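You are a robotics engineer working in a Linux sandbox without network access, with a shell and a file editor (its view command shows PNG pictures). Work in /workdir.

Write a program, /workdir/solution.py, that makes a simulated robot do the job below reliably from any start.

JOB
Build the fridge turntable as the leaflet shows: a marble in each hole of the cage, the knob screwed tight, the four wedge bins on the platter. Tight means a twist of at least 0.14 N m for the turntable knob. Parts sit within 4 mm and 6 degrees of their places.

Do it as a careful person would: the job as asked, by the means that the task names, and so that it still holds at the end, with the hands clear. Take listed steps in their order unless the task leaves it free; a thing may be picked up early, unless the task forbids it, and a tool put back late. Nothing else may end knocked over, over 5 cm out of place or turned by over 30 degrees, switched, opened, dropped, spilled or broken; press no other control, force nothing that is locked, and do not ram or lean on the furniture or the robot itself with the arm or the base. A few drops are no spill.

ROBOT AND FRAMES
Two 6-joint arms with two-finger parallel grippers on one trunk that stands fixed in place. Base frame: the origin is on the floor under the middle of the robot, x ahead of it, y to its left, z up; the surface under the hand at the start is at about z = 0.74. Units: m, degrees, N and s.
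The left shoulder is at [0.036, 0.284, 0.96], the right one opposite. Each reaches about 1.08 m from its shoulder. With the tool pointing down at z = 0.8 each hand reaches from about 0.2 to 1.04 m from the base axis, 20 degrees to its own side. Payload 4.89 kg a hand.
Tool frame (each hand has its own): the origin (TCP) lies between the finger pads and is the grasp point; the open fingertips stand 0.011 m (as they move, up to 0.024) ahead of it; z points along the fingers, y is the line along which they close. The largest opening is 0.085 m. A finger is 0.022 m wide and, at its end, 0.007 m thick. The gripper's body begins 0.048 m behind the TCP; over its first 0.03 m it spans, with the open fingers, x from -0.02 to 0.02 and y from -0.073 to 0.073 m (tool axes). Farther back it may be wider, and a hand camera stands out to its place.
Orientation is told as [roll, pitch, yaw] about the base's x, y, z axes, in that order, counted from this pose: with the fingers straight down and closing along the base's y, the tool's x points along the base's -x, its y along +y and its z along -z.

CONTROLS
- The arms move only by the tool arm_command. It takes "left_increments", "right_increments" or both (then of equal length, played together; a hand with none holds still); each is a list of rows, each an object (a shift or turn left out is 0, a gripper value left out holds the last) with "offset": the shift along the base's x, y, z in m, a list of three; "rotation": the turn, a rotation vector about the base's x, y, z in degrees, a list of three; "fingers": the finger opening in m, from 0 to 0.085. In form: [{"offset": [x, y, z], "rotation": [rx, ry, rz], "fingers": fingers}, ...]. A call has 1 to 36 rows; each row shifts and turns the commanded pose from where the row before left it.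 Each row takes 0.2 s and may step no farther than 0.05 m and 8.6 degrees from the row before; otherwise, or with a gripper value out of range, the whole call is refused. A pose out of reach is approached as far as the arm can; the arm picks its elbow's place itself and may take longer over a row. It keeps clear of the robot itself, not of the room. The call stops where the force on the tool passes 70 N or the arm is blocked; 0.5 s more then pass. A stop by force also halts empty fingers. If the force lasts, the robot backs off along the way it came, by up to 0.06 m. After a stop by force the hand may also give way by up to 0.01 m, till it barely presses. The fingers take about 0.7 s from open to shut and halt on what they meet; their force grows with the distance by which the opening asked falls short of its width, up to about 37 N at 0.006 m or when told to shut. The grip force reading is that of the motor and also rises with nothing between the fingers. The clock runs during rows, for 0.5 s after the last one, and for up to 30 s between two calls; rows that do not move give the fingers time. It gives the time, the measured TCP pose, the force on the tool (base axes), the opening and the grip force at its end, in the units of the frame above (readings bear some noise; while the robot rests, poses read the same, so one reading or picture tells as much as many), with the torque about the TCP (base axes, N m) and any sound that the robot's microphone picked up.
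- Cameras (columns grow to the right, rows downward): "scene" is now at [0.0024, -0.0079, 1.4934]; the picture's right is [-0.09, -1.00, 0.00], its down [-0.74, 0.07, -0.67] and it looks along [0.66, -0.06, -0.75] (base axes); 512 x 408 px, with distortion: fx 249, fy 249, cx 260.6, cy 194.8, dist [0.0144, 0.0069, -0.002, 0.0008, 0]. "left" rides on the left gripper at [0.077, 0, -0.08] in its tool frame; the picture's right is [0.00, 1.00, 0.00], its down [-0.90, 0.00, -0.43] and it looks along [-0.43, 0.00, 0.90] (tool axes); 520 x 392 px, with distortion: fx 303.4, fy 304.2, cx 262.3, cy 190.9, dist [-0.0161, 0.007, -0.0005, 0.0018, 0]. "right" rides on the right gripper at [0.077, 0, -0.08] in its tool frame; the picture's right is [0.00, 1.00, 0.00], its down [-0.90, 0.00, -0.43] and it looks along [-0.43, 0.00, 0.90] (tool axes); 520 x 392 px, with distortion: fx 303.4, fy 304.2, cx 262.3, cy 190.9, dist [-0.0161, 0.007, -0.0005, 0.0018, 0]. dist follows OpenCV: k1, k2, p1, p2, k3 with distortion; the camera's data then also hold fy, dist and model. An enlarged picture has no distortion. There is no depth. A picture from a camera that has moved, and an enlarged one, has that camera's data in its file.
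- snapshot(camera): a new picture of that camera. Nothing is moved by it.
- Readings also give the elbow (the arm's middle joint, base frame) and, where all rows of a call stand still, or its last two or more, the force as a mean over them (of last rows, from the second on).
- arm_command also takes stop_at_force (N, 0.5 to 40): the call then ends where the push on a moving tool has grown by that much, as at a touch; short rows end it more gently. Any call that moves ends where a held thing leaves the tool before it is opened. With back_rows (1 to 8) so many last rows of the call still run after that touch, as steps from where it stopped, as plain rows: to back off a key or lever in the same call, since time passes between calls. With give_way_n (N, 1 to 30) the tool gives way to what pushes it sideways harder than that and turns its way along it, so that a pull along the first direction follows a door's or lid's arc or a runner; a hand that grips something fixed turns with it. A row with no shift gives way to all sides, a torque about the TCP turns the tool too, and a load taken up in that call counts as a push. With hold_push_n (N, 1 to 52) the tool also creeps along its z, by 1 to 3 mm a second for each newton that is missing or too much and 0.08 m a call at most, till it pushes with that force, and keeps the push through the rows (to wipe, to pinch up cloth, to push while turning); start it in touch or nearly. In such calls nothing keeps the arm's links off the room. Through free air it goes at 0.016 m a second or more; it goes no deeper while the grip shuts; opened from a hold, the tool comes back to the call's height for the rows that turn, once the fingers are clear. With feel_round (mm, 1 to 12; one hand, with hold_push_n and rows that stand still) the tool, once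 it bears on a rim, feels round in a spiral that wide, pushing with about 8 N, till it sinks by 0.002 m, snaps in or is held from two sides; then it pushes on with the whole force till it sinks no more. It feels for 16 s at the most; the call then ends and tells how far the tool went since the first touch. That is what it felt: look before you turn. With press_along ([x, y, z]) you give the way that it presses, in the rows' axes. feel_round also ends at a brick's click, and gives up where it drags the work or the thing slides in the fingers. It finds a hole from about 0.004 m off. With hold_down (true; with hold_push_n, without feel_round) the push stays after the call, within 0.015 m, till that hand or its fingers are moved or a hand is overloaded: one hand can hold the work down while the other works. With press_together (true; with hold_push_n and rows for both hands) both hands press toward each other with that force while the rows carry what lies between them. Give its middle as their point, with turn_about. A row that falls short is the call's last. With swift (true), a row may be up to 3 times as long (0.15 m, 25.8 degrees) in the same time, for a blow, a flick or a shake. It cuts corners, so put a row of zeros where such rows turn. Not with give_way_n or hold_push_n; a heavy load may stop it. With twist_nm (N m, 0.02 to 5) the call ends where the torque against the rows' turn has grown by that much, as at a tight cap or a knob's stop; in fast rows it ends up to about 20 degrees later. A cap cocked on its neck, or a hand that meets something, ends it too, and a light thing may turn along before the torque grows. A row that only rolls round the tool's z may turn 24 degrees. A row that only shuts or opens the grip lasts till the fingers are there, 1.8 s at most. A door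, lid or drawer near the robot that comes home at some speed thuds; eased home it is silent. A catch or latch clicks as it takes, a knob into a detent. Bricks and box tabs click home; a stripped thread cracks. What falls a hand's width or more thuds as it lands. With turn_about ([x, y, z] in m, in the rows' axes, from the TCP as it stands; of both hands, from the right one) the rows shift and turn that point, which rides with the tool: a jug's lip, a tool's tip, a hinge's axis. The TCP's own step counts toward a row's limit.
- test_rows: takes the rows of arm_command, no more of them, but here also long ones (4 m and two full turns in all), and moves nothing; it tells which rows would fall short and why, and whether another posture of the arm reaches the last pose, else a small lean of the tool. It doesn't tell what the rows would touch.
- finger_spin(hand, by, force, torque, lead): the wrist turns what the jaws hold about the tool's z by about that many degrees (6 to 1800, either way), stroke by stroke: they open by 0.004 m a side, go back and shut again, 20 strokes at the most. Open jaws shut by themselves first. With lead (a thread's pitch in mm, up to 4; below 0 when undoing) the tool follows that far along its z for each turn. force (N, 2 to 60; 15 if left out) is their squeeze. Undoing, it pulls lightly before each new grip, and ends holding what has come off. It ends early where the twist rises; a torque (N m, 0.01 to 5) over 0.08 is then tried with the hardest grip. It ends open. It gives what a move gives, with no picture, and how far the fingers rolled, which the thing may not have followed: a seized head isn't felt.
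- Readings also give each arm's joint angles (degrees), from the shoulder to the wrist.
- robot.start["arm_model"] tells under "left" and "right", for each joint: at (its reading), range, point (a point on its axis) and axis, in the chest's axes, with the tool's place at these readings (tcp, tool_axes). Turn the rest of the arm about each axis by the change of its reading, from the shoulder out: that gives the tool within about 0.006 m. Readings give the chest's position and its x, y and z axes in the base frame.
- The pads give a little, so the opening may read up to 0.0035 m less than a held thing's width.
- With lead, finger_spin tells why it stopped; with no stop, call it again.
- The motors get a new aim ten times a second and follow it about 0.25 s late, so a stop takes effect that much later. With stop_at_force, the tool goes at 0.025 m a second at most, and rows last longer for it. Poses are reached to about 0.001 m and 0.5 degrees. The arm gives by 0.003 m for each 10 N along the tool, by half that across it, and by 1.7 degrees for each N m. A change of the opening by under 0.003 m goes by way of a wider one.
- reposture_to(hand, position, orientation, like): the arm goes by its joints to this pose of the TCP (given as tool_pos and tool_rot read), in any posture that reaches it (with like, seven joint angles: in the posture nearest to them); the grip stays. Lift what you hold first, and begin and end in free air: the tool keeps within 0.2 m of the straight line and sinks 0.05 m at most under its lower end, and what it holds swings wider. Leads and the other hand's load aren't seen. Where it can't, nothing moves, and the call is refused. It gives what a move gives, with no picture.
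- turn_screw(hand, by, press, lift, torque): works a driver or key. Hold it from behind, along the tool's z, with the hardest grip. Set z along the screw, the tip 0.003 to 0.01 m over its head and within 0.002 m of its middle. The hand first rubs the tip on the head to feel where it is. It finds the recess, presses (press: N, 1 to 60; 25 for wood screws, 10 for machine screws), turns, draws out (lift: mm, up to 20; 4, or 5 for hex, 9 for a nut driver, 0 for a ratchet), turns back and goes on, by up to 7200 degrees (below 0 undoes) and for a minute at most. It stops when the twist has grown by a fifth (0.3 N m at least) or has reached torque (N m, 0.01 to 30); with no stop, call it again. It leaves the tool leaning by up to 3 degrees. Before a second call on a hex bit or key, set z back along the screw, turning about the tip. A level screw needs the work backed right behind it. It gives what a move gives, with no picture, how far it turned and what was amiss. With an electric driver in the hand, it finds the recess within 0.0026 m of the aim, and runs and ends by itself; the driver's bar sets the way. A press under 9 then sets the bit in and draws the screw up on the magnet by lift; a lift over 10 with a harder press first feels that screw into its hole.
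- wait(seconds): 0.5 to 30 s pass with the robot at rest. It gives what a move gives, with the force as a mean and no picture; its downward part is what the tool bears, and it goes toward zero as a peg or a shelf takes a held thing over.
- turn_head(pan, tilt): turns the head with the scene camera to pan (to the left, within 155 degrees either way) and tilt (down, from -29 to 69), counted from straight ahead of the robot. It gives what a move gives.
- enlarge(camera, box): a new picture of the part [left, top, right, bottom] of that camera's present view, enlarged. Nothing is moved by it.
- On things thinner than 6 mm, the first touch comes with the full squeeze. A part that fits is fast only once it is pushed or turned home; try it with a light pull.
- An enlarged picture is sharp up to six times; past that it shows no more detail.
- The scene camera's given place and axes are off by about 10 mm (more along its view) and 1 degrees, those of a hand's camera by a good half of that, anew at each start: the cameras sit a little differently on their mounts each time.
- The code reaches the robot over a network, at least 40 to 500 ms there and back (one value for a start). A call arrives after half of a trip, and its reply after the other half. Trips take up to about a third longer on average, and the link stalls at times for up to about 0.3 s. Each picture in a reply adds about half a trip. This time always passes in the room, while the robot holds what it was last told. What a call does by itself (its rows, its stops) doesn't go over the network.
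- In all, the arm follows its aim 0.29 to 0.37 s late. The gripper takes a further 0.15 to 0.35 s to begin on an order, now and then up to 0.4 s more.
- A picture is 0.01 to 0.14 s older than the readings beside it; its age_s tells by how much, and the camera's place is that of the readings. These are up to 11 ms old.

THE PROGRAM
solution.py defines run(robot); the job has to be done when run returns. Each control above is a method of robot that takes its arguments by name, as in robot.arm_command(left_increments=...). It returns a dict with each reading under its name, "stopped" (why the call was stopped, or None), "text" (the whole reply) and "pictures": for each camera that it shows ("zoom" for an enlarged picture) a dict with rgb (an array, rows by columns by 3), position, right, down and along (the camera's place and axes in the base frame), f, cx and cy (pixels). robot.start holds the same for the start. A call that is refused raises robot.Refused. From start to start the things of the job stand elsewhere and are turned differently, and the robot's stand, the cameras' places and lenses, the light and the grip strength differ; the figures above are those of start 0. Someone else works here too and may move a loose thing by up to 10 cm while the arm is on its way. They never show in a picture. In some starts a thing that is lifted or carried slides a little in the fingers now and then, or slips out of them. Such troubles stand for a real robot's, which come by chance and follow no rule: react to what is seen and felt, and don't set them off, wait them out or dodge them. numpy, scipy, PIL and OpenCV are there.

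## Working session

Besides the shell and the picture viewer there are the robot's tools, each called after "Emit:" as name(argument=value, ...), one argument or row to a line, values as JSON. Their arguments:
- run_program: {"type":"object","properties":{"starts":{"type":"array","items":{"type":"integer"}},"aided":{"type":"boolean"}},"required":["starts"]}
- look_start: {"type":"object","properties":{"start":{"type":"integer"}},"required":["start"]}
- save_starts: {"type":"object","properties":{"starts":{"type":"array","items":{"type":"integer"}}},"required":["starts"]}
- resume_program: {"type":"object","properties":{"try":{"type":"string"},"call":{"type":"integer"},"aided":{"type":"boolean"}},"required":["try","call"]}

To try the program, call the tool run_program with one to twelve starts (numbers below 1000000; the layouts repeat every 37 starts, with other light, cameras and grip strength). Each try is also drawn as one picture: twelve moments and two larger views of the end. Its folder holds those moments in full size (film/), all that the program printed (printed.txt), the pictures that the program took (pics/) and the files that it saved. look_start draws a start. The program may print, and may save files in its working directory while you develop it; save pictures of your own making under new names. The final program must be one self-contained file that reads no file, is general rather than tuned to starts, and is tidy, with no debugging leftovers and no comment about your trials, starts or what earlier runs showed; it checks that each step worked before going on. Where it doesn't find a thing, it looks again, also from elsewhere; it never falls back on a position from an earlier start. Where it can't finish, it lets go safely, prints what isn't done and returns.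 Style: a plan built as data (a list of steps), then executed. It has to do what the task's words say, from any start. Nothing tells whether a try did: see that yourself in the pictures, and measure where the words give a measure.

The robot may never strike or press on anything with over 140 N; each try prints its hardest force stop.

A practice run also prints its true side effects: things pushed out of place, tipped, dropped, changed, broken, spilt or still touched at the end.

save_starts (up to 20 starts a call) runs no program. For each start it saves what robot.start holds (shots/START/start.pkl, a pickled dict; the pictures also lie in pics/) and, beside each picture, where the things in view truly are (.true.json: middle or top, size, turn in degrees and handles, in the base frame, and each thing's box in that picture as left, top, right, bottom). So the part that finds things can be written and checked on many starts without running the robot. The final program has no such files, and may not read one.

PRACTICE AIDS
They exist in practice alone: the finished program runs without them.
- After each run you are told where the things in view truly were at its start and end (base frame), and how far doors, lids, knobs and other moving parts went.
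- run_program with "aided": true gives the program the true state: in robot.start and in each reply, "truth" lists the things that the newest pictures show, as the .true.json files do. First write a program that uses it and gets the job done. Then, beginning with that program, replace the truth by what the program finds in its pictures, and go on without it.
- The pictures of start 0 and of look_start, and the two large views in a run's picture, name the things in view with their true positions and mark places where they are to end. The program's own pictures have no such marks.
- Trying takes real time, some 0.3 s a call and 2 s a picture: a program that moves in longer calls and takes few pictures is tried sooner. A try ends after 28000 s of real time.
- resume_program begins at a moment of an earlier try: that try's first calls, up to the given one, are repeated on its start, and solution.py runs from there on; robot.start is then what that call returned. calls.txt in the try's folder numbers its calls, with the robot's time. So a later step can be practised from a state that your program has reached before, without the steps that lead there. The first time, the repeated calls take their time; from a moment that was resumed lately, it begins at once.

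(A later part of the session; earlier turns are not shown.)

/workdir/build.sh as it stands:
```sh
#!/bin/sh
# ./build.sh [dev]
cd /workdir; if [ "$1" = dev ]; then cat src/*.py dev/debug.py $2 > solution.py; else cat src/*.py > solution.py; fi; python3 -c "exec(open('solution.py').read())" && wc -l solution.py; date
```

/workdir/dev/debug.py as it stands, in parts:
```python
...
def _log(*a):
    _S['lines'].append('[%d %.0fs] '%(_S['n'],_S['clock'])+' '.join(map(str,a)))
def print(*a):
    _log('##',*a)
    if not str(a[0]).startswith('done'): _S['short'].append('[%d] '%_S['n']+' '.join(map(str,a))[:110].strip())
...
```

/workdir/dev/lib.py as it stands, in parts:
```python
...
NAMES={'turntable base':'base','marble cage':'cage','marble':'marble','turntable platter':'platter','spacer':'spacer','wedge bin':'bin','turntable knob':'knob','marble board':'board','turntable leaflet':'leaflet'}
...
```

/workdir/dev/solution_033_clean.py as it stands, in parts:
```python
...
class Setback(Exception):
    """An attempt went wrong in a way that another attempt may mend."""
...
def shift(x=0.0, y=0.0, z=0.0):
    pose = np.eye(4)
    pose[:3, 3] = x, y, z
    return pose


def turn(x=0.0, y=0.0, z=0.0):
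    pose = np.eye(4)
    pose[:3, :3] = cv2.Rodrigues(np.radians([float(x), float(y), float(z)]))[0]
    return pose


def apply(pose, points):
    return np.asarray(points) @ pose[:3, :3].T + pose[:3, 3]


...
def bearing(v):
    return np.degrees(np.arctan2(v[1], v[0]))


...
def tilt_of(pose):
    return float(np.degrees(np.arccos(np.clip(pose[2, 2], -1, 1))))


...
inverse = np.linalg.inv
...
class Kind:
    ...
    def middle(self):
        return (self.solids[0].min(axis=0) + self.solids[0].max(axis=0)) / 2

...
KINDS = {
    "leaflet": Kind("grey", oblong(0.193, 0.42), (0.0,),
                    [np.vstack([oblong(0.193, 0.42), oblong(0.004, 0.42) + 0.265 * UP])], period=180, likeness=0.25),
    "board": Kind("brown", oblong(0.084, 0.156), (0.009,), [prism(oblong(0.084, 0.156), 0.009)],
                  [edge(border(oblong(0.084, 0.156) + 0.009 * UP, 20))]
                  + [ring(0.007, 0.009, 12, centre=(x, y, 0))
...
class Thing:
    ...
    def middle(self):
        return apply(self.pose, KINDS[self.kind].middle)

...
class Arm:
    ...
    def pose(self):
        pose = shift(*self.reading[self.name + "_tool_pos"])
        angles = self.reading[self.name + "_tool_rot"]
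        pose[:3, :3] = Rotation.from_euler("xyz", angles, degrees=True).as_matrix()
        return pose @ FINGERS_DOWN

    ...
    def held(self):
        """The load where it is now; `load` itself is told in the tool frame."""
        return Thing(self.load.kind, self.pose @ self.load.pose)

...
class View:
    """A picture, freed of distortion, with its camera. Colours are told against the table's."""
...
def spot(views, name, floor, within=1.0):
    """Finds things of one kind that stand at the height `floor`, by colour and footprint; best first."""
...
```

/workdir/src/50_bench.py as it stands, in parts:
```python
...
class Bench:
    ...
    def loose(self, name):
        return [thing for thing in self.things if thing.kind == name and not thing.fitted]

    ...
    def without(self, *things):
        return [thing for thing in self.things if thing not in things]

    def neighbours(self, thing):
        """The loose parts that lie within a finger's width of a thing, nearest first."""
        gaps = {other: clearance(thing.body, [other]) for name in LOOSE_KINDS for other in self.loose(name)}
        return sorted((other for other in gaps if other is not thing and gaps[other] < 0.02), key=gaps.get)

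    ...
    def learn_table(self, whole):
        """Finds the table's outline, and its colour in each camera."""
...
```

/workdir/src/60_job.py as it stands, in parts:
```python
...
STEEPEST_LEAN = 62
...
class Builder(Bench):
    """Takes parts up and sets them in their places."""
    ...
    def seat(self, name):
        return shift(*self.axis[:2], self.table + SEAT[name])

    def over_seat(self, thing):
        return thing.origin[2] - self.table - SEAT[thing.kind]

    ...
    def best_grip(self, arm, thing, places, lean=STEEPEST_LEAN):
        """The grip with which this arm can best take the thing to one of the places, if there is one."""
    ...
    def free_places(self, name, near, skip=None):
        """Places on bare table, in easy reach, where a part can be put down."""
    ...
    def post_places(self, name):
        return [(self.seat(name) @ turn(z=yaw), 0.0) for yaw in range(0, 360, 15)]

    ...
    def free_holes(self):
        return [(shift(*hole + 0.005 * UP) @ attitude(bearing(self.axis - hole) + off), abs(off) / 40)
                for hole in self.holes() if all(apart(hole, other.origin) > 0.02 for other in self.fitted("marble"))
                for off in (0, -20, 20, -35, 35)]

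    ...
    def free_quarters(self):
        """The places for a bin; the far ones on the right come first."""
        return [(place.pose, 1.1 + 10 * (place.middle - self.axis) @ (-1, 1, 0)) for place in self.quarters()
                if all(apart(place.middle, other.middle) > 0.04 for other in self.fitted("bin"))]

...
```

```bash
cd /workdir && ./build.sh; for s in 2043 2080 2117; do echo == $s; grep -n -B6 -A8 "take.*\(marble \[ *7[67]\|knob \[ *74\)" runs/037_start$s/log.txt | grep -v "arm_command" | head -24 | cut -c1-170; done; echo; grep -h "is_down" runs/037_*/log.txt | cut -c1-200
```

```text
1857 solution.py
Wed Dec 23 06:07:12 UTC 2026
== 2043
95-[176 372s]   marbles 3 [0.0, 0.89, 0.0, 0.87, 0.0, 0.8, 0.0, 0.0]
96-[176 372s] ## done: marble 3 in the cage
97-[179 377s]   things pic 61 lea(1014,-76) boa(790,-2) pla(576,264) bin(698,-416) bin(968,362) bin(776,238) bin(506,-408) mar(878,142) mar(526,-40) kno(742,-190) spa(872
98-[180 377s]   fit#65 inspect/measure knob q 0.90 at [ 742.3 -190.1  755. ] moved [ 0.3 -0.1  0. ] tilt 0.0 yaw 0.7 col 0.93 
99-[181 377s]   fit#66 inspect/triangulate marble q 0.87 at [ 769.4 -186.8  747.7] moved [ 1.4  1.2 -2.4] tilt 0.0 yaw 0.0 col 0.73 
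100-[184 381s]   fit#67 inspect/triangulate marble q 0.88 at [ 769.4 -186.9  749. ] moved [ 0.1 -0.1  1.3] tilt 0.0 yaw 0.0 col 0.67 
101:[184 381s]   take right marble [ 769.4 -186.8  750. ] lean 12 posture 0.697 4 open 0.036 gap 6.2
102-[187 386s]   fit#68 take/measure marble q 0.74 at [ 768.7 -187.2  750. ] moved [-0.7 -0.4  0. ] tilt 0.0 yaw 0.0 col 0.51 
104-[190 393s]   taken w 0.02
105-[193 404s]   fit#69 check_hold/<genexpr> marble q 0.83 at [698.7 -18.1 790.1] moved [-0.9 -0.7  1. ] tilt 11.6 yaw 140.4 col 0.48 
106-[194 404s]   fit#70 carry/follow_turntable base q 0.85 at [649.3  10.9 791.5] moved [0.5 0.2 0. ] tilt 0.0 yaw -0.1 col 0.16 
108-[201 421s]   fit#71 is_seated/sits cage q 0.91 at [648.8  10.6 759. ] moved [-0.5 -0.3  0. ] tilt 0.0 yaw 17.5 col 0.80 
109-[201 421s]   fit#72 is_seated/sits cage q 0.91 at [648.8  10.6 759. ] moved [-0. -0. -0.] tilt 0.1 yaw 17.5 col 0.80 
--
191-[354 748s]   fit#117 is_seated/sits spacer q 0.95 at [649.5  10.4 826. ] moved [0.6 0.3 0. ] tilt 0.0 yaw 0.0 col 0.81 
192-[354 748s]   fit#118 is_seated/sits spacer q 0.95 at [649.5  10.4 825.7] moved [-0.   0.  -0.3] tilt 0.0 yaw 0.0 col 0.81 
193-[354 748s] ## done: spacer on the post
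194-[357 752s]   things pic 108 lea(1014,-76) boa(796,-0) bin(698,-416) bin(968,362) bin(506,-408) bin(776,236) kno(740,-192)
195-[358 752s]   fit#120 inspect/measure knob q 0.73 at [ 740.2 -190.6  755. ] moved [0.2 1.4 0. ] tilt 0.0 yaw -0.2 col 0.95 
196:[358 752s]   take right knob [ 740.2 -190.6  762.5] lean 0 posture 0.607 4 open 0.052 gap 30.0
197-[361 757s]   fit#121 take/measure knob q 0.96 at [ 739.1 -191.2  755. ] moved [-1.1 -0.6  0. ] tilt 0.0 yaw 0.0 col 0.98 
199-[364 764s]   taken w 0.035
200-[368 779s]   fit#122 check_hold/<genexpr> knob q 0.84 at [646.9  10.9 871.1] moved [-1.2  0.8 -0.9] tilt 0.5 yaw 158.5 col 0.74 
201-[369 779s]   fit#123 carry/follow_turntable base q 0.90 at [649.2  10.4 791.5] moved [0.4 0.3 0. ] tilt 0.0 yaw -0.1 col 0.94 
== 2080
91-[169 329s]   fit#62 inspect/measure knob q 0.88 at [ 742.7 -189.6  754.9] moved [0.7 0.4 0. ] tilt 0.0 yaw 0.7 col 0.93 
92-[170 329s]   fit#63 inspect/triangulate marble q 0.86 at [ 770.  -186.4  747.3] moved [ 0.  -0.4 -2.6] tilt 0.0 yaw -0.0 col 0.76 
93-[173 332s]   fit#64 inspect/triangulate marble q 0.94 at [ 769.8 -186.2  748.9] moved [-0.3  0.2  1.6] tilt 0.0 yaw 0.0 col 0.70 
94-[176 338s]   things pic 62 lea(1020,-68) boa(790,0) pla(574,264) bin(702,-418) bin(508,-410) bin(774,238) bin(964,362) mar(878,144) mar(526,-38) mar(858,-10) kno(742,-
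95-[177 338s]   fit#66 inspect/measure marble q 0.81 at [ 768.9 -186.5  749.9] moved [ 0.9 -0.5  0. ] tilt 0.0 yaw 0.0 col 0.68 
96-[178 338s]   fit#67 inspect/measure knob q 0.86 at [ 742.1 -189.7  754.9] moved [0.1 0.3 0. ] tilt 0.0 yaw 0.7 col 0.94 
97:[178 338s]   take right knob [ 742.1 -189.7  762.4] lean 0 posture 0.610 5 open 0.052 gap 18.2
98-[181 344s]   fit#68 take/measure knob q 0.98 at [ 742.1 -189.7  754.9] moved [0.  0.1 0. ] tilt 0.0 yaw 0.8 col 0.97 
100-[184 351s]   taken w 0.036
102-[191 372s]   things pic 66 lea(1020,-68) boa(790,0) pla(574,264) bin(702,-418) bin(508,-410) bin(774,238) bin(964,362) mar(878,144) mar(526,-38) mar(858,-10) kno(659,
103-[192 372s]   fit#70 inspect/triangulate marble q 0.85 at [ 770.2 -186.5  745.5] moved [ 2.2 -0.5 -4.4] tilt 0.0 yaw 0.0 col 0.78 
104-[195 375s]   fit#71 inspect/triangulate marble q 0.90 at [ 769.7 -185.8  748.1] moved [-0.5  0.7  2.6] tilt 0.0 yaw -0.0 col 0.72 
105:[195 375s]   take right marble [ 769.5 -186.5  750.6] lean 0 posture 0.637 4 open 0.036 gap 30.0
106-[198 382s]   fit#72 take/measure marble q 0.77 at [ 769.6 -186.3  750.6] moved [0.1 0.2 0. ] tilt 0.0 yaw 0.0 col 0.53 
108-[201 388s]   taken w 0.019
109-[204 400s]   fit#73 check_hold/<genexpr> marble q 0.88 at [665.3  68.2 789.7] moved [ 0.4 -1.1  0.4] tilt 0.5 yaw -115.5 col 0.44 
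110-[205 400s]   fit#74 carry/follow_turntable base q 0.92 at [650.1  11.3 791.4] moved [-0.2 -0.2  0. ] tilt 0.0 yaw -0.1 col 0.18 
112-[216 422s]   fit#75 is_seated/sits cage q 0.91 at [650.3  11.3 758.9] moved [0.2 0.  0. ] tilt 0.0 yaw -13.5 col 0.80 
113-[216 422s]   fit#76 is_seated/sits cage q 0.91 at [650.4  11.3 759.1] moved [0.  0.  0.2] tilt 0.1 yaw -13.5 col 0.80 
== 2117
88-[159 317s]   marbles 3 [0.0, 0.0, 0.9, 0.0, 0.84, 0.0, 0.85, 0.0]
89-[159 317s] ## done: marble 3 in the cage
90-[162 322s]   things pic 58 lea(1018,-68) boa(790,0) pla(576,264) bin(702,-416) bin(964,362) bin(774,238) bin(510,-410) mar(878,144) mar(526,-40) kno(744,-190) spa(872,
91-[163 322s]   fit#62 inspect/measure knob q 0.88 at [ 743.  -190.4  754.8] moved [-1.  -0.4  0. ] tilt 0.0 yaw 1.2 col 0.93 
92-[164 322s]   fit#63 inspect/triangulate marble q 0.86 at [ 770.3 -186.9  746.8] moved [ 2.3  1.1 -3. ] tilt 0.0 yaw -0.0 col 0.73 
93-[167 326s]   fit#64 inspect/triangulate marble q 0.86 at [ 769.6 -187.2  749. ] moved [-0.7 -0.3  2.3] tilt 0.0 yaw -0.0 col 0.66 
94:[167 326s]   take right marble [ 769.9 -186.9  749.8] lean 12 posture 0.697 4 open 0.036 gap 6.2
95-[170 331s]   fit#65 take/measure marble q 0.80 at [ 769.9 -187.5  749.8] moved [ 0.1 -0.6  0. ] tilt 0.0 yaw 0.0 col 0.57 
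97-[173 338s]   taken w 0.02
98-[176 348s]   fit#66 check_hold/<genexpr> marble q 0.90 at [610.2 -28.6 788.8] moved [ 0.6 -0.5 -0.7] tilt 12.3 yaw 13.3 col 0.59 
99-[177 348s]   fit#67 carry/follow_turntable base q 0.97 at [650.   11.  791.3] moved [-0.1 -0.4  0. ] tilt 0.0 yaw 0.0 col 0.10 
101-[184 361s]   fit#68 is_seated/sits cage q 0.96 at [650.   11.1 758.8] moved [0.  0.1 0. ] tilt 0.0 yaw 0.5 col 0.80 
102-[184 361s]   fit#69 is_seated/sits cage q 0.96 at [650.   11.1 758.8] moved [ 0. -0.  0.] tilt 0.2 yaw 0.5 col 0.80 
--
184-[336 683s]   fit#114 is_seated/sits spacer q 0.97 at [650.   11.4 825.8] moved [-0.   0.2  0. ] tilt 0.0 yaw 0.0 col 0.68 
185-[336 683s]   fit#115 is_seated/sits spacer q 0.98 at [650.   11.4 825. ] moved [-0.  -0.  -0.8] tilt 0.0 yaw 0.0 col 0.68 
186-[336 683s] ## done: spacer on the post
187-[339 687s]   things pic 105 lea(1018,-68) boa(797,-1) bin(702,-416) bin(964,362) bin(510,-410) bin(776,236) kno(742,-192)
188-[340 687s]   fit#117 inspect/measure knob q 0.72 at [ 741.8 -190.8  754.8] moved [-0.2  1.2  0. ] tilt 0.0 yaw 0.2 col 0.94 
189:[340 687s]   take right knob [ 741.8 -190.8  762.3] lean 0 posture 0.609 4 open 0.052 gap 30.0
190-[343 692s]   fit#118 take/measure knob q 0.98 at [ 741.3 -191.   754.8] moved [-0.6 -0.2  0. ] tilt 0.0 yaw 0.5 col 0.98 
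192-[346 698s]   taken w 0.036
193-[350 713s]   fit#119 check_hold/<genexpr> knob q 0.87 at [651.1  11.3 870.7] moved [ 0.2  1.2 -0.6] tilt 0.9 yaw 158.8 col 0.72 
194-[351 713s]   fit#120 carry/follow_turntable base q 0.93 at [650.2  12.3 791.3] moved [0.2 1.1 0. ] tilt 0.0 yaw 0.4 col 0.96 
```

```bash
cd /workdir && python3 -c "
import os,collections
c=collections.Counter(int(s)%37 for s in os.listdir('shots')); print(sorted(c.items()))"
```

```text
[(0, 10), (1, 10), (2, 10), (3, 10), (4, 9), (5, 9), (6, 9), (7, 9), (8, 10), (9, 9), (10, 9), (11, 9)]
```

Emit:
save_starts(
  starts=[12,13,14,15,16,17,18,19,20,21,22,23,24],
)

```text
shots/12: start.pkl, pics/000_scene.true.json, pics/000_right.true.json, pics/000_left.true.json
shots/13: start.pkl, pics/000_scene.true.json, pics/000_right.true.json, pics/000_left.true.json
shots/14: start.pkl, pics/000_scene.true.json, pics/000_right.true.json, pics/000_left.true.json
shots/15: start.pkl, pics/000_scene.true.json, pics/000_right.true.json, pics/000_left.true.json
shots/16: start.pkl, pics/000_scene.true.json, pics/000_right.true.json, pics/000_left.true.json
shots/17: start.pkl, pics/000_scene.true.json, pics/000_right.true.json, pics/000_left.true.json
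shots/18: start.pkl, pics/000_scene.true.json, pics/000_right.true.json, pics/000_left.true.json
shots/19: start.pkl, pics/000_scene.true.json, pics/000_right.true.json, pics/000_left.true.json
shots/20: start.pkl, pics/000_scene.true.json, pics/000_right.true.json, pics/000_left.true.json
shots/21: start.pkl, pics/000_scene.true.json, pics/000_right.true.json, pics/000_left.true.json
shots/22: start.pkl, pics/000_scene.true.json, pics/000_right.true.json, pics/000_left.true.json
shots/23: start.pkl, pics/000_scene.true.json, pics/000_right.true.json, pics/000_left.true.json
shots/24: start.pkl, pics/000_scene.true.json, pics/000_right.true.json, pics/000_left.true.json
```

Emit:
save_starts(
  starts=[25,26,27,28,29,30,31,32,33,34,35,36],
)

```text
shots/25: start.pkl, pics/000_scene.true.json, pics/000_right.true.json, pics/000_left.true.json
shots/26: start.pkl, pics/000_scene.true.json, pics/000_right.true.json, pics/000_left.true.json
shots/27: start.pkl, pics/000_scene.true.json, pics/000_right.true.json, pics/000_left.true.json
shots/28: start.pkl, pics/000_scene.true.json, pics/000_right.true.json, pics/000_left.true.json
shots/29: start.pkl, pics/000_scene.true.json, pics/000_right.true.json, pics/000_left.true.json
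shots/30: start.pkl, pics/000_scene.true.json, pics/000_right.true.json, pics/000_left.true.json
shots/31: start.pkl, pics/000_scene.true.json, pics/000_right.true.json, pics/000_left.true.json
shots/32: start.pkl, pics/000_scene.true.json, pics/000_right.true.json, pics/000_left.true.json
shots/33: start.pkl, pics/000_scene.true.json, pics/000_right.true.json, pics/000_left.true.json
shots/34: start.pkl, pics/000_scene.true.json, pics/000_right.true.json, pics/000_left.true.json
shots/35: start.pkl, pics/000_scene.true.json, pics/000_right.true.json, pics/000_left.true.json
shots/36: start.pkl, pics/000_scene.true.json, pics/000_right.true.json, pics/000_left.true.json
```

```bash
cd /workdir && cat > dev/t20.py <<'EOF'
exec(open('/workdir/dev/lib.py').read())
from multiprocessing import Pool
def job(L):
    T=[]
    S=[s for s in os.listdir('/workdir/shots') if int(s)%37==L]
    for s in S:
        for f in glob.glob(f'/workdir/shots/{s}/pics/*.true.json'):
            J=json.load(open(f)); J=J if isinstance(J,list) else J.get('things',J)
            for t in J:
                if t['name'] in NAMES and not any(np.allclose(t['centre'],u['centre'],atol=.003) for u in T): T.append(t)
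    class R: start=pickle.load(open(f'/workdir/shots/{S[0]}/start.pkl','rb'))
    b=Builder(R); w=View(R.start['pictures']['scene']); b.learn_table(w)
    for a in b.arms: a.mount_error=np.zeros(6)
    for t in T:
        k=NAMES[t['name']]; c=KINDS[k].corners; yaw=t['yaw']+(90 if k in('leaflet','board') else 0)
        p=shift(*t['centre'])@turn(z=yaw)@shift(*-(c.min(0)+c.max(0))/2)
        if k!='marble': p[2,3]=.74
        b.things.append(Thing(k,p,k=='base'))
    note=''
    if not b.loose('leaflet'):
        import re
        logs=[f for f in glob.glob('/workdir/runs/*/log.txt') if int(f.split('start')[1].split('/')[0])%37==L]
        m=[x for f in logs for x in re.findall(r'lea\((-?\d+),(-?\d+)\)',open(f).read())[-1:]]
        if m: b.things.append(Thing('leaflet',shift(int(m[-1][0])/1000,int(m[-1][1])/1000,.74)))
        else:
            b.things+=spot([w],'leaflet',.74,b.table_map)[:1]; note='spotted%d'%len(b.loose('leaflet'))
    for l in b.loose('leaflet'): l.pose=shift(-0.015)@l.pose
    out=[]
    def test(t,places,lean=STEEPEST_LEAN):
        G=[b.best_grip(a,t,places,lean) for a in b.arms]
        if any(G):
            c=min(g.cost for g in G if g)
            if c>7: out.append('%s(%.2f,%.2f) %.0f'%(t.kind,*t.middle[:2],c))
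            return
        pl=b.free_places(t.kind,t.middle,t); G=[b.best_grip(a,t,pl) for a in b.arms]
        out.append('%s(%.2f,%.2f) '%(t.kind,*t.middle[:2])+('aside%.0f'%min(g.cost for g in G if g) if any(G) else 'NONE %d nb'%len(b.neighbours(t))))
    for t in b.loose('cage'): test(t,b.post_places('cage')); b.things.remove(t)
    b.things.append(Thing('cage',b.seat('cage'),True))
    for t in b.loose('marble'): test(t,b.free_holes())
    n=len(b.loose('marble')); b.things=b.without(*b.loose('marble'))
    for k in ('platter','spacer','knob'):
        if not b.loose(k): note+=' no '+k
        for t in b.loose(k): test(t,b.post_places(k),5 if k=='knob' else STEEPEST_LEAN); b.things.remove(t)
        b.things.append(Thing(k,b.seat(k),True))
    for t in b.loose('bin'): test(t,b.free_quarters())
    return '%d: %dm %s | %s'%(L,n,note,'; '.join(out))
cv2.setNumThreads(1)
with Pool(4) as P:
    for r in P.imap(job,range(37)): print(r,flush=True)
EOF
time python3 dev/t20.py
```

```text
0: 8m  | knob(0.96,-0.35) aside1
1: 8m  | 
2: 8m  | 
3: 8m  | 
4: 8m  no knob | 
5: 8m  no knob | 
6: 8m  | 
7: 8m  | marble(0.95,-0.01) NONE 0 nb
8: 8m  | marble(0.77,-0.19) 8
9: 8m  | 
10: 8m  | 
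11: 8m  | 
12: 8m  no knob | 
13: 8m  no knob | 
14: 8m  no knob | 
15: 8m  no knob | 
16: 7m  | 
17: 8m  no knob | 
18: 8m  no knob | marble(0.73,-0.02) 7
19: 8m  no knob | 
20: 8m  no knob | 
21: 8m  no knob | marble(0.90,-0.10) NONE 0 nb
22: 8m  no knob | 
23: 8m  no knob | 
24: 8m spotted1 no knob | 
25: 8m spotted1 no knob | bin(1.07,0.18) aside6
26: 7m spotted1 | marble(0.97,0.07) NONE 0 nb
Still running in the background as job /tmp/bash_jobs.1000/204c2492dda0 (pid 12208).
```

```bash
cd /workdir && sleep 200; tail -11 /tmp/bash_jobs.1000/204c2492dda0/stdout; grep -h "lea(" runs/*_start7/log.txt runs/*_start81/log.txt 2>/dev/null | tail -1 | cut -c1-150; grep -h "take.*marble \[ *9[45]" runs/*_start7/log.txt runs/*_start81/log.txt; grep -h "lea(" runs/029_start21/log.txt | tail -1 | cut -c1-150;  grep -h "take.*marble \[ *\(90\|89\)" runs/029_start21/log.txt; grep -l leaflet shots/*/pics/*.true.json | wc -l; grep -h -A12 leaflet shots/7/pics/*.true.json | tr -d ' \n' | cut -c1-400
```

```text
26: 7m spotted1 | marble(0.97,0.07) NONE 0 nb
27: 7m spotted1 | 
28: 8m spotted1 no knob | 
29: 8m spotted1 no knob | marble(0.79,-0.11) 10; marble(0.82,-0.00) NONE 0 nb
30: 6m spotted1 | knob(0.96,-0.36) aside5
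31: 8m spotted1 no knob | marble(0.88,-0.15) NONE 0 nb
32: 8m spotted1 no knob | 
33: 8m spotted1 no knob | 
34: 7m spotted1 | 
35: 8m  no knob | 
36: 8m  no knob | 
[812 2117s]   things pic 270 lea(1062,-148) boa(836,-56) bin(904,414)
[209 442s]   take right marble [952.1  -3.2 749.9] lean 24 posture 0.790 -18 open 0.036 gap 6.8
[209 439s]   take right marble [950.6  -4.1 749.9] lean 24 posture 0.789 -18 open 0.036 gap 8.1
[276 567s]   take right marble [950.8  -3.9 749.8] lean 24 posture 0.789 -18 open 0.036 gap 8.0
[342 804s]   take right marble [951.6  -3.3 749.6] lean 24 posture 0.790 -18 0.95 open 0.036 gap 3.4
[471 1192s]   things pic 127 lea(1014,-166) boa(797,-50) bin(766,358)
[226 475s]   take right marble [ 901.5 -100.6  750.1] lean 12 posture 0.743 -13 open 0.036 gap 2.5
0
```

```bash
cd /workdir && cat > dev/t21.py <<'EOF'
exec(open('/workdir/dev/lib.py').read())
import collections
D=collections.defaultdict(list)
for f in sorted(glob.glob('/workdir/runs/0[123]*/fits.pkl')):
    if int(f.split('/')[-2][:3])<15: continue
    F=pickle.load(open(f,'rb')); L=[p for e in F if e['name'] is None for k,p in e['things'] if k=='leaflet']
    if len(L)>6:
        p=L[6]; foot=apply(p,(-0.0965,0,0)); D[int(f.split('start')[1].split('/')[0])%37].append('(%.0f,%.0f,%.0f)'%(p[0,3]*1000,p[1,3]*1000,bearing(p[:3,0])))
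for k in sorted(D): print(k,' '.join(sorted(set(D[k]))))
EOF
python3 dev/t21.py
```

```text
0 (1112,-202,0)
1 (1114,-146,0) (1118,-146,0)
2 (1116,-182,0) (1118,-180,0) (1120,-176,2)
3 (1060,-276,0) (1062,-276,0)
4 (1016,-10,0) (1016,-18,0) (1016,-2,2)
5 (962,8,0) (964,10,0)
6 (1012,-92,0) (1014,-92,0) (1016,-90,0)
7 (1062,-148,0) (1066,-146,0)
8 (1014,-76,-2) (1018,-68,0) (1020,-66,0) (1020,-68,0)
9 (1010,-176,0) (1012,-174,0) (1012,-176,0) (1016,-176,0)
10 (1010,-96,0) (1012,-94,0)
11 (1016,-232,2) (1016,-234,0)
12 (962,-4,-2) (964,12,0)
13 (1118,-130,2) (1120,-130,0)
14 (966,-198,0)
15 (968,4,0) (970,-4,0)
16 (962,-200,0) (964,-202,0)
17 (1066,30,2) (1072,26,0)
18 (1060,-230,0) (1064,-224,2)
19 (1110,-58,2) (1110,-60,0) (1112,-62,0)
20 (1018,12,0) (1018,2,0)
21 (1014,-166,2)
22 (1016,-156,2) (1016,-160,0)
23 (1112,-198,0) (1114,-198,0)
35 (1008,-160,0)
36 (1014,-140,-2)
```

```bash
cd /workdir && cat > dev/obs.py <<'EOF'

_id=Builder.is_down
def _is_down(s,arm):
    keep=arm.load.pose.copy(); was=s.over_seat(arm.held)
    arm.load.pose=inverse(arm.pose)@shift(z=0.0055)@arm.held.pose
    try: r=_id(s,arm)
    except Setback as e: r=str(e)
    if not arm.load: raise Setback(r)
    _log('  ISDOWN',arm.load.kind,'was %.1f now %.1f tilt %.1f'%(1000*was,1000*s.over_seat(arm.held),tilt_of(arm.held.pose)),r)
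    arm.load.pose=keep
    return _id(s,arm)
Builder.is_down=_is_down
EOF
./build.sh dev dev/obs.py; python3 -c "print([2035+37*3+l for l in (21,24,25,26,27,28,29,30,31,32,33,34)])"
```

```text
1954 solution.py
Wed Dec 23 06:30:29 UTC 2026
[2167, 2170, 2171, 2172, 2173, 2174, 2175, 2176, 2177, 2178, 2179, 2180]
```

Emit:
run_program(
  starts=[2167,2170,2171,2172,2173,2174,2175,2176,2177,2178,2179,2180],
)

```text
start 2167: the program ran to its end; ended at 1494 s after 533 calls; force stops 0; side effects: none; picture: runs/040_start2167/film.png
truly, at the start (base frame, m): turntable base middle [0.631, -0.064, 0.792], turned -86.0 degrees; marble cage middle [0.567, -0.265, 0.749], turned -93.0 degrees; marble middle [0.811, -0.201, 0.75], turned -133.0 degrees; marble middle [0.754, 0.102, 0.75], turned 31.0 degrees; marble middle [0.745, -0.218, 0.75], turned -119.0 degrees; marble middle [0.744, -0.131, 0.75], turned 34.0 degrees; marble middle [0.901, -0.1, 0.75], turned 118.0 degrees; marble middle [0.439, -0.082, 0.75], turned 171.0 degrees; marble middle [0.703, -0.188, 0.75], turned 5.0 degrees; marble middle [0.87, -0.346, 0.75], turned -55.0 degrees; turntable platter middle [0.489, 0.174, 0.765], turned -177.0 degrees; spacer middle [0.878, -0.014, 0.746], turned 11.0 degrees; wedge bin middle [0.592, -0.427, 0.767], turned 65.0 degrees; wedge bin middle [0.763, -0.315, 0.767], turned -79.0 degrees; wedge bin middle [0.901, 0.153, 0.767], turned -140.0 degrees; wedge bin middle [0.766, 0.357, 0.767], turned 70.0 degrees
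truly, at the end (base frame, m): turntable platter middle [0.63, -0.064, 0.795], turned 160.0 degrees; spacer middle [0.63, -0.064, 0.826], turned -9.0 degrees; wedge bin middle [0.7, -0.031, 0.801], turned -20.0 degrees; wedge bin middle [0.66, -0.133, 0.801], turned -110.0 degrees; wedge bin middle [0.56, -0.094, 0.801], turned 160.0 degrees; wedge bin middle [0.598, 0.006, 0.801], turned 71.0 degrees; turntable knob middle [0.629, -0.064, 0.848], turned 166.0 degrees
 | pics 148 cpu 227

start 2170: the program ran to its end; ended at 1301 s after 524 calls; force stops 0; side effects: none; picture: runs/040_start2170/film.png
truly, at the start (base frame, m): turntable base middle [0.596, 0.012, 0.792], turned -84.0 degrees; marble cage middle [0.588, -0.209, 0.749], turned -179.0 degrees; marble middle [0.432, 0.034, 0.75], turned 31.0 degrees; marble middle [0.813, -0.13, 0.75], turned 173.0 degrees; marble middle [0.78, 0.132, 0.75], turned -135.0 degrees; marble middle [0.743, -0.293, 0.75], turned 28.0 degrees; marble middle [0.833, 0.006, 0.75], turned 114.0 degrees; marble middle [0.771, 0.362, 0.75], turned 168.0 degrees; marble middle [0.822, -0.084, 0.75], turned -31.0 degrees; marble middle [0.731, -0.021, 0.756], turned -158.0 degrees; turntable platter middle [0.53, 0.295, 0.765], turned -22.0 degrees; spacer middle [0.374, -0.097, 0.746], turned 129.0 degrees; wedge bin middle [0.407, -0.301, 0.767], turned 92.0 degrees; wedge bin middle [0.767, -0.443, 0.767], turned 175.0 degrees; wedge bin middle [0.778, 0.23, 0.767], turned -118.0 degrees; wedge bin middle [0.735, 0.53, 0.767], turned 3.0 degrees
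truly, at the end (base frame, m): turntable platter middle [0.597, 0.012, 0.795], turned -47.0 degrees; spacer middle [0.596, 0.012, 0.826], turned 129.0 degrees; wedge bin middle [0.674, 0.009, 0.801], turned -48.0 degrees; wedge bin middle [0.595, -0.064, 0.801], turned -137.0 degrees; wedge bin middle [0.52, 0.015, 0.801], turned 134.0 degrees; wedge bin middle [0.599, 0.089, 0.801], turned 43.0 degrees; turntable knob middle [0.596, 0.011, 0.848], turned -27.0 degrees
[50] setback: the cage is no longer where it was seen | pics 158 cpu 228

start 2171: the program ran to its end; ended at 1254 s after 513 calls; force stops 0; side effects: none; picture: runs/040_start2171/film.png
truly, at the start (base frame, m): turntable base middle [0.573, -0.003, 0.792], turned 109.0 degrees; marble cage middle [0.687, -0.214, 0.749], turned 90.0 degrees; marble middle [0.864, 0.032, 0.756], turned -117.0 degrees; marble middle [0.85, -0.357, 0.75], turned 12.0 degrees; marble middle [0.719, -0.015, 0.75], turned -57.0 degrees; marble middle [0.847, -0.307, 0.75], turned 43.0 degrees; marble middle [0.827, 0.138, 0.75], turned 172.0 degrees; marble middle [0.87, -0.18, 0.75], turned 108.0 degrees; marble middle [0.92, -0.241, 0.75], turned 18.0 degrees; marble middle [0.971, -0.097, 0.75], turned 180.0 degrees; turntable platter middle [0.698, 0.334, 0.765], turned 40.0 degrees; spacer middle [0.969, -0.148, 0.746], turned 115.0 degrees; wedge bin middle [0.555, -0.455, 0.767], turned 125.0 degrees; wedge bin middle [0.918, -0.469, 0.767], turned 21.0 degrees; wedge bin middle [1.073, 0.184, 0.767], turned -102.0 degrees; wedge bin middle [0.948, 0.335, 0.767], turned -125.0 degrees
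truly, at the end (base frame, m): turntable platter middle [0.572, -0.002, 0.795], turned 3.0 degrees; spacer middle [0.572, -0.002, 0.826], turned 119.0 degrees; wedge bin middle [0.519, -0.058, 0.801], turned -178.0 degrees; wedge bin middle [0.629, -0.053, 0.801], turned -88.0 degrees; wedge bin middle [0.516, 0.05, 0.801], turned 93.0 degrees; wedge bin middle [0.625, 0.054, 0.801], turned 2.0 degrees; turntable knob middle [0.572, -0.003, 0.848], turned -103.0 degrees
 | pics 141 cpu 202

start 2172: the program ran to its end; ended at 1221 s after 495 calls; force stops 0; side effects: none; picture: runs/040_start2172/film.png
truly, at the start (base frame, m): turntable base middle [0.732, 0.073, 0.792], turned -95.0 degrees; marble cage middle [0.701, -0.119, 0.749], turned -94.0 degrees; marble middle [0.899, -0.052, 0.75], turned 84.0 degrees; marble middle [0.967, 0.073, 0.75], turned -87.0 degrees; marble middle [0.946, -0.19, 0.75], turned 163.0 degrees; marble middle [0.857, -0.182, 0.75], turned -57.0 degrees; marble middle [0.854, 0.035, 0.759], turned -13.0 degrees; marble middle [0.864, 0.071, 0.759], turned -95.0 degrees; marble middle [0.879, 0.121, 0.759], turned 68.0 degrees; marble middle [0.925, 0.078, 0.759], turned 67.0 degrees; turntable platter middle [0.73, 0.371, 0.765], turned -95.0 degrees; spacer middle [0.689, -0.29, 0.746], turned -172.0 degrees; wedge bin middle [0.536, -0.236, 0.767], turned 2.0 degrees; wedge bin middle [0.809, -0.301, 0.767], turned 29.0 degrees; wedge bin middle [0.972, 0.245, 0.767], turned -88.0 degrees; wedge bin middle [0.968, 0.427, 0.767], turned -126.0 degrees
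truly, at the end (base frame, m): turntable platter middle [0.731, 0.073, 0.795], turned -121.0 degrees; spacer middle [0.731, 0.073, 0.826], turned -143.0 degrees; wedge bin middle [0.749, -0.001, 0.801], turned -121.0 degrees; wedge bin middle [0.713, 0.147, 0.801], turned 59.0 degrees; wedge bin middle [0.655, 0.057, 0.801], turned 148.0 degrees; wedge bin middle [0.805, 0.093, 0.801], turned -30.0 degrees; turntable knob middle [0.732, 0.073, 0.848], turned 58.0 degrees
 | pics 139 cpu 188

start 2173: the program ran to its end; ended at 1248 s after 504 calls; force stops 0; side effects: none; picture: runs/040_start2173/film.png
truly, at the start (base frame, m): turntable base middle [0.57, -0.059, 0.792], turned 109.0 degrees; marble cage middle [0.393, -0.277, 0.749], turned -102.0 degrees; marble middle [0.685, -0.209, 0.75], turned -100.0 degrees; marble middle [0.81, -0.3, 0.75], turned 55.0 degrees; marble middle [0.486, 0.088, 0.75], turned 83.0 degrees; marble middle [0.548, -0.241, 0.75], turned -146.0 degrees; marble middle [0.79, -0.224, 0.75], turned -88.0 degrees; marble middle [0.605, -0.305, 0.75], turned -74.0 degrees; marble middle [0.723, -0.398, 0.75], turned -97.0 degrees; marble middle [0.828, -0.052, 0.75], turned -63.0 degrees; turntable platter middle [0.549, 0.232, 0.765], turned -93.0 degrees; spacer middle [0.736, -0.256, 0.746], turned -57.0 degrees; wedge bin middle [0.468, -0.466, 0.767], turned 29.0 degrees; wedge bin middle [0.789, -0.502, 0.767], turned 13.0 degrees; wedge bin middle [0.772, 0.097, 0.767], turned -88.0 degrees; wedge bin middle [0.897, 0.137, 0.767], turned -87.0 degrees
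truly, at the end (base frame, m): turntable platter middle [0.57, -0.06, 0.795], turned -119.0 degrees; spacer middle [0.57, -0.06, 0.826], turned -42.0 degrees; wedge bin middle [0.497, -0.082, 0.801], turned 151.0 degrees; wedge bin middle [0.645, -0.04, 0.801], turned -29.0 degrees; wedge bin middle [0.592, -0.135, 0.801], turned -120.0 degrees; wedge bin middle [0.549, 0.014, 0.801], turned 61.0 degrees; turntable knob middle [0.57, -0.059, 0.848], turned -144.0 degrees
 | pics 138 cpu 217

start 2174: the program ran to its end; ended at 1387 s after 534 calls; force stops 0; side effects: none; picture: runs/040_start2174/film.png
truly, at the start (base frame, m): turntable base middle [0.54, 0.059, 0.792], turned 0.0 degrees; marble cage middle [0.522, -0.159, 0.749], turned 83.0 degrees; marble middle [0.911, -0.19, 0.75], turned 100.0 degrees; marble middle [0.674, 0.057, 0.75], turned -116.0 degrees; marble middle [0.704, 0.141, 0.75], turned 20.0 degrees; marble middle [0.698, -0.016, 0.75], turned -81.0 degrees; marble middle [0.872, 0.256, 0.75], turned -23.0 degrees; marble middle [0.75, -0.121, 0.75], turned 111.0 degrees; marble middle [0.639, -0.109, 0.75], turned 48.0 degrees; turntable platter middle [0.664, 0.369, 0.765], turned -5.0 degrees; spacer middle [0.875, -0.138, 0.746], turned 31.0 degrees; wedge bin middle [0.636, -0.324, 0.767], turned -13.0 degrees; wedge bin middle [0.803, -0.344, 0.767], turned -86.0 degrees; wedge bin middle [0.879, 0.16, 0.767], turned -67.0 degrees; wedge bin middle [1.051, 0.345, 0.767], turned 35.0 degrees; turntable knob middle [0.784, -0.245, 0.755], turned 43.0 degrees
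truly, at the end (base frame, m): turntable platter middle [0.54, 0.058, 0.795], turned -46.0 degrees; spacer middle [0.54, 0.058, 0.826], turned 75.0 degrees; wedge bin middle [0.539, -0.02, 0.801], turned -136.0 degrees; wedge bin middle [0.617, 0.057, 0.801], turned -46.0 degrees; wedge bin middle [0.462, 0.058, 0.801], turned 134.0 degrees; wedge bin middle [0.539, 0.135, 0.801], turned 44.0 degrees; turntable knob middle [0.54, 0.058, 0.848], turned -79.0 degrees
[330] setback: the spacer slipped out of the right hand | pics 160 cpu 231

start 2175: the program ran to its end; ended at 1368 s after 478 calls; force stops 0; side effects: none; picture: runs/040_start2175/film.png
truly, at the start (base frame, m): turntable base middle [0.564, 0.143, 0.792], turned -94.0 degrees; marble cage middle [0.579, -0.06, 0.749], turned -98.0 degrees; marble middle [0.68, 0.111, 0.75], turned -44.0 degrees; marble middle [0.766, -0.034, 0.75], turned 20.0 degrees; marble middle [0.791, -0.112, 0.75], turned 76.0 degrees; marble middle [0.83, 0.349, 0.75], turned 88.0 degrees; marble middle [0.702, 0.21, 0.75], turned 88.0 degrees; marble middle [0.723, 0.356, 0.75], turned -118.0 degrees; marble middle [0.821, -0.003, 0.75], turned 138.0 degrees; marble middle [0.414, -0.005, 0.75], turned 173.0 degrees; turntable platter middle [0.481, 0.419, 0.765], turned 130.0 degrees; spacer middle [0.775, -0.172, 0.746], turned 97.0 degrees; wedge bin middle [0.48, -0.226, 0.767], turned -164.0 degrees; wedge bin middle [0.782, -0.3, 0.767], turned -155.0 degrees; wedge bin middle [0.79, 0.249, 0.767], turned -87.0 degrees; wedge bin middle [0.895, 0.456, 0.767], turned -87.0 degrees
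truly, at the end (base frame, m): turntable platter middle [0.565, 0.144, 0.795], turned 88.0 degrees; spacer middle [0.565, 0.143, 0.826], turned 126.0 degrees; wedge bin middle [0.507, 0.091, 0.801], turned 178.0 degrees; wedge bin middle [0.619, 0.088, 0.801], turned -92.0 degrees; wedge bin middle [0.621, 0.196, 0.801], turned -3.0 degrees; wedge bin middle [0.511, 0.2, 0.801], turned 88.0 degrees; turntable knob middle [0.564, 0.143, 0.848], turned -135.0 degrees; chilli jar middle [0.553, -0.891, 0.779], turned -113.0 degrees
 | pics 138 cpu 206

start 2176: the program ran to its end; ended at 1335 s after 512 calls; force stops 0; side effects: none; picture: runs/040_start2176/film.png
truly, at the start (base frame, m): turntable base middle [0.695, -0.085, 0.792], turned -93.0 degrees; marble cage middle [0.654, -0.279, 0.749], turned 173.0 degrees; marble middle [0.904, -0.325, 0.75], turned 16.0 degrees; marble middle [1.007, -0.14, 0.75], turned 129.0 degrees; marble middle [0.776, -0.208, 0.75], turned -8.0 degrees; marble middle [0.802, -0.351, 0.75], turned -79.0 degrees; marble middle [0.752, 0.001, 0.75], turned 176.0 degrees; marble middle [0.958, -0.222, 0.75], turned 36.0 degrees; marble middle [0.791, -0.286, 0.75], turned 175.0 degrees; turntable platter middle [0.679, 0.195, 0.765], turned -164.0 degrees; spacer middle [0.838, -0.262, 0.746], turned -90.0 degrees; wedge bin middle [0.689, -0.525, 0.767], turned 4.0 degrees; wedge bin middle [0.91, -0.507, 0.767], turned -30.0 degrees; wedge bin middle [0.905, 0.072, 0.767], turned -60.0 degrees; wedge bin middle [0.913, 0.259, 0.767], turned -108.0 degrees; turntable knob middle [0.957, -0.364, 0.755], turned -100.0 degrees
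truly, at the end (base frame, m): turntable platter middle [0.695, -0.084, 0.795], turned 180.0 degrees; spacer middle [0.695, -0.084, 0.826], turned -75.0 degrees; wedge bin middle [0.75, -0.138, 0.801], turned -90.0 degrees; wedge bin middle [0.75, -0.03, 0.801], turned 0.0 degrees; wedge bin middle [0.641, -0.136, 0.801], turned 180.0 degrees; wedge bin middle [0.639, -0.03, 0.801], turned 91.0 degrees; turntable knob middle [0.695, -0.085, 0.848], turned 76.0 degrees
 | pics 144 cpu 203

start 2177: the program ran to its end; ended at 1378 s after 525 calls; force stops 0; side effects: none; picture: runs/040_start2177/film.png
truly, at the start (base frame, m): turntable base middle [0.594, 0.061, 0.792], turned -95.0 degrees; marble cage middle [0.504, -0.157, 0.749], turned -90.0 degrees; marble middle [0.805, -0.093, 0.75], turned 76.0 degrees; marble middle [0.804, -0.194, 0.75], turned 169.0 degrees; marble middle [0.881, -0.148, 0.75], turned -98.0 degrees; marble middle [0.729, -0.065, 0.75], turned -69.0 degrees; marble middle [0.556, 0.242, 0.75], turned 105.0 degrees; marble middle [0.764, -0.169, 0.75], turned -81.0 degrees; marble middle [0.736, 0.2, 0.75], turned 150.0 degrees; turntable platter middle [0.568, 0.424, 0.765], turned -32.0 degrees; spacer middle [0.77, -0.299, 0.746], turned -174.0 degrees; wedge bin middle [0.465, -0.377, 0.767], turned -15.0 degrees; wedge bin middle [0.667, -0.208, 0.767], turned -92.0 degrees; wedge bin middle [0.843, 0.243, 0.767], turned -116.0 degrees; wedge bin middle [0.808, 0.404, 0.767], turned -165.0 degrees; turntable knob middle [0.545, -0.27, 0.755], turned -76.0 degrees
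truly, at the end (base frame, m): turntable platter middle [0.594, 0.061, 0.795], turned -77.0 degrees; spacer middle [0.594, 0.061, 0.826], turned -149.0 degrees; wedge bin middle [0.659, 0.021, 0.801], turned -78.0 degrees; wedge bin middle [0.551, -0.004, 0.801], turned -168.0 degrees; wedge bin middle [0.635, 0.126, 0.801], turned 12.0 degrees; wedge bin middle [0.529, 0.102, 0.801], turned 103.0 degrees; turntable knob middle [0.594, 0.061, 0.848], turned 101.0 degrees
[398] setback: the bin slipped out of the right hand | pics 157 cpu 218

start 2178: the program ran to its end; ended at 1332 s after 485 calls; force stops 0; side effects: none; picture: runs/040_start2178/film.png
truly, at the start (base frame, m): turntable base middle [0.644, -0.003, 0.792], turned -91.0 degrees; marble cage middle [0.584, -0.184, 0.749], turned -93.0 degrees; marble middle [0.788, 0.05, 0.759], turned -123.0 degrees; marble middle [0.526, 0.009, 0.75], turned -148.0 degrees; marble middle [0.828, 0.039, 0.759], turned -70.0 degrees; marble middle [0.796, -0.272, 0.75], turned -62.0 degrees; marble middle [0.937, 0.176, 0.75], turned 31.0 degrees; marble middle [0.75, 0.129, 0.75], turned -105.0 degrees; marble middle [0.797, -0.251, 0.75], turned 41.0 degrees; marble middle [0.81, 0.101, 0.75], turned 7.0 degrees; turntable platter middle [0.539, 0.314, 0.765], turned 100.0 degrees; spacer middle [0.868, -0.145, 0.746], turned 167.0 degrees; wedge bin middle [0.521, -0.399, 0.767], turned -11.0 degrees; wedge bin middle [0.723, -0.381, 0.767], turned -57.0 degrees; wedge bin middle [0.781, 0.228, 0.767], turned -91.0 degrees; wedge bin middle [0.859, 0.42, 0.767], turned 120.0 degrees
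truly, at the end (base frame, m): turntable platter middle [0.644, -0.003, 0.795], turned 75.0 degrees; spacer middle [0.644, -0.003, 0.826], turned -179.0 degrees; wedge bin middle [0.711, 0.037, 0.801], turned -15.0 degrees; wedge bin middle [0.682, -0.069, 0.801], turned -105.0 degrees; wedge bin middle [0.576, -0.042, 0.801], turned 165.0 degrees; wedge bin middle [0.605, 0.063, 0.801], turned 75.0 degrees; turntable knob middle [0.644, -0.003, 0.848], turned 156.0 degrees
 | pics 139 cpu 196

start 2179: the program ran to its end; ended at 1227 s after 482 calls; force stops 0; side effects: none; picture: runs/040_start2179/film.png
truly, at the start (base frame, m): turntable base middle [0.602, -0.032, 0.792], turned -96.0 degrees; marble cage middle [0.502, -0.256, 0.749], turned 166.0 degrees; marble middle [0.795, 0.014, 0.759], turned 112.0 degrees; marble middle [0.73, 0.061, 0.75], turned 33.0 degrees; marble middle [0.831, -0.047, 0.759], turned -103.0 degrees; marble middle [0.605, 0.143, 0.75], turned -98.0 degrees; marble middle [0.727, 0.105, 0.75], turned 99.0 degrees; marble middle [0.731, -0.028, 0.75], turned 18.0 degrees; marble middle [0.811, -0.24, 0.75], turned -61.0 degrees; marble middle [0.636, -0.198, 0.75], turned 111.0 degrees; turntable platter middle [0.587, 0.295, 0.765], turned 2.0 degrees; spacer middle [0.874, -0.134, 0.746], turned -149.0 degrees; wedge bin middle [0.517, -0.476, 0.767], turned 71.0 degrees; wedge bin middle [0.691, -0.362, 0.767], turned -39.0 degrees; wedge bin middle [0.878, 0.17, 0.767], turned 85.0 degrees; wedge bin middle [0.811, 0.405, 0.767], turned 72.0 degrees
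truly, at the end (base frame, m): turntable platter middle [0.603, -0.032, 0.795], turned -29.0 degrees; spacer middle [0.603, -0.032, 0.826], turned -133.0 degrees; wedge bin middle [0.677, -0.012, 0.801], turned -29.0 degrees; wedge bin middle [0.623, -0.106, 0.801], turned -120.0 degrees; wedge bin middle [0.582, 0.042, 0.801], turned 61.0 degrees; wedge bin middle [0.529, -0.053, 0.801], turned 151.0 degrees; turntable knob middle [0.602, -0.032, 0.848], turned 129.0 degrees
 | pics 138 cpu 215

start 2180: the program ran to its end; ended at 1314 s after 535 calls; force stops 0; side effects: none; picture: runs/040_start2180/film.png
truly, at the start (base frame, m): turntable base middle [0.738, -0.112, 0.792], turned -92.0 degrees; marble cage middle [0.722, -0.316, 0.749], turned -95.0 degrees; marble middle [0.913, -0.247, 0.75], turned -87.0 degrees; marble middle [0.896, -0.148, 0.759], turned -19.0 degrees; marble middle [0.842, -0.243, 0.75], turned -136.0 degrees; marble middle [0.978, -0.271, 0.75], turned 100.0 degrees; marble middle [0.875, -0.19, 0.75], turned -112.0 degrees; marble middle [0.861, -0.333, 0.75], turned 12.0 degrees; marble middle [0.98, -0.126, 0.75], turned 67.0 degrees; marble middle [0.836, -0.29, 0.75], turned 0.0 degrees; turntable platter middle [0.649, 0.161, 0.765], turned -73.0 degrees; spacer middle [0.78, -0.441, 0.746], turned 39.0 degrees; wedge bin middle [0.504, -0.408, 0.767], turned 98.0 degrees; wedge bin middle [0.907, -0.444, 0.767], turned 171.0 degrees; wedge bin middle [0.929, 0.093, 0.767], turned -175.0 degrees; wedge bin middle [0.874, 0.271, 0.767], turned -63.0 degrees
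truly, at the end (base frame, m): turntable platter middle [0.738, -0.112, 0.795], turned -91.0 degrees; spacer middle [0.738, -0.112, 0.826], turned 50.0 degrees; wedge bin middle [0.683, -0.165, 0.801], turned 179.0 degrees; wedge bin middle [0.792, -0.169, 0.801], turned -91.0 degrees; wedge bin middle [0.685, -0.055, 0.801], turned 89.0 degrees; wedge bin middle [0.794, -0.06, 0.801], turned 0.0 degrees; turntable knob middle [0.738, -0.112, 0.848], turned 178.0 degrees
[338] setback: the spacer slipped out of the right hand | pics 158 cpu 193
```

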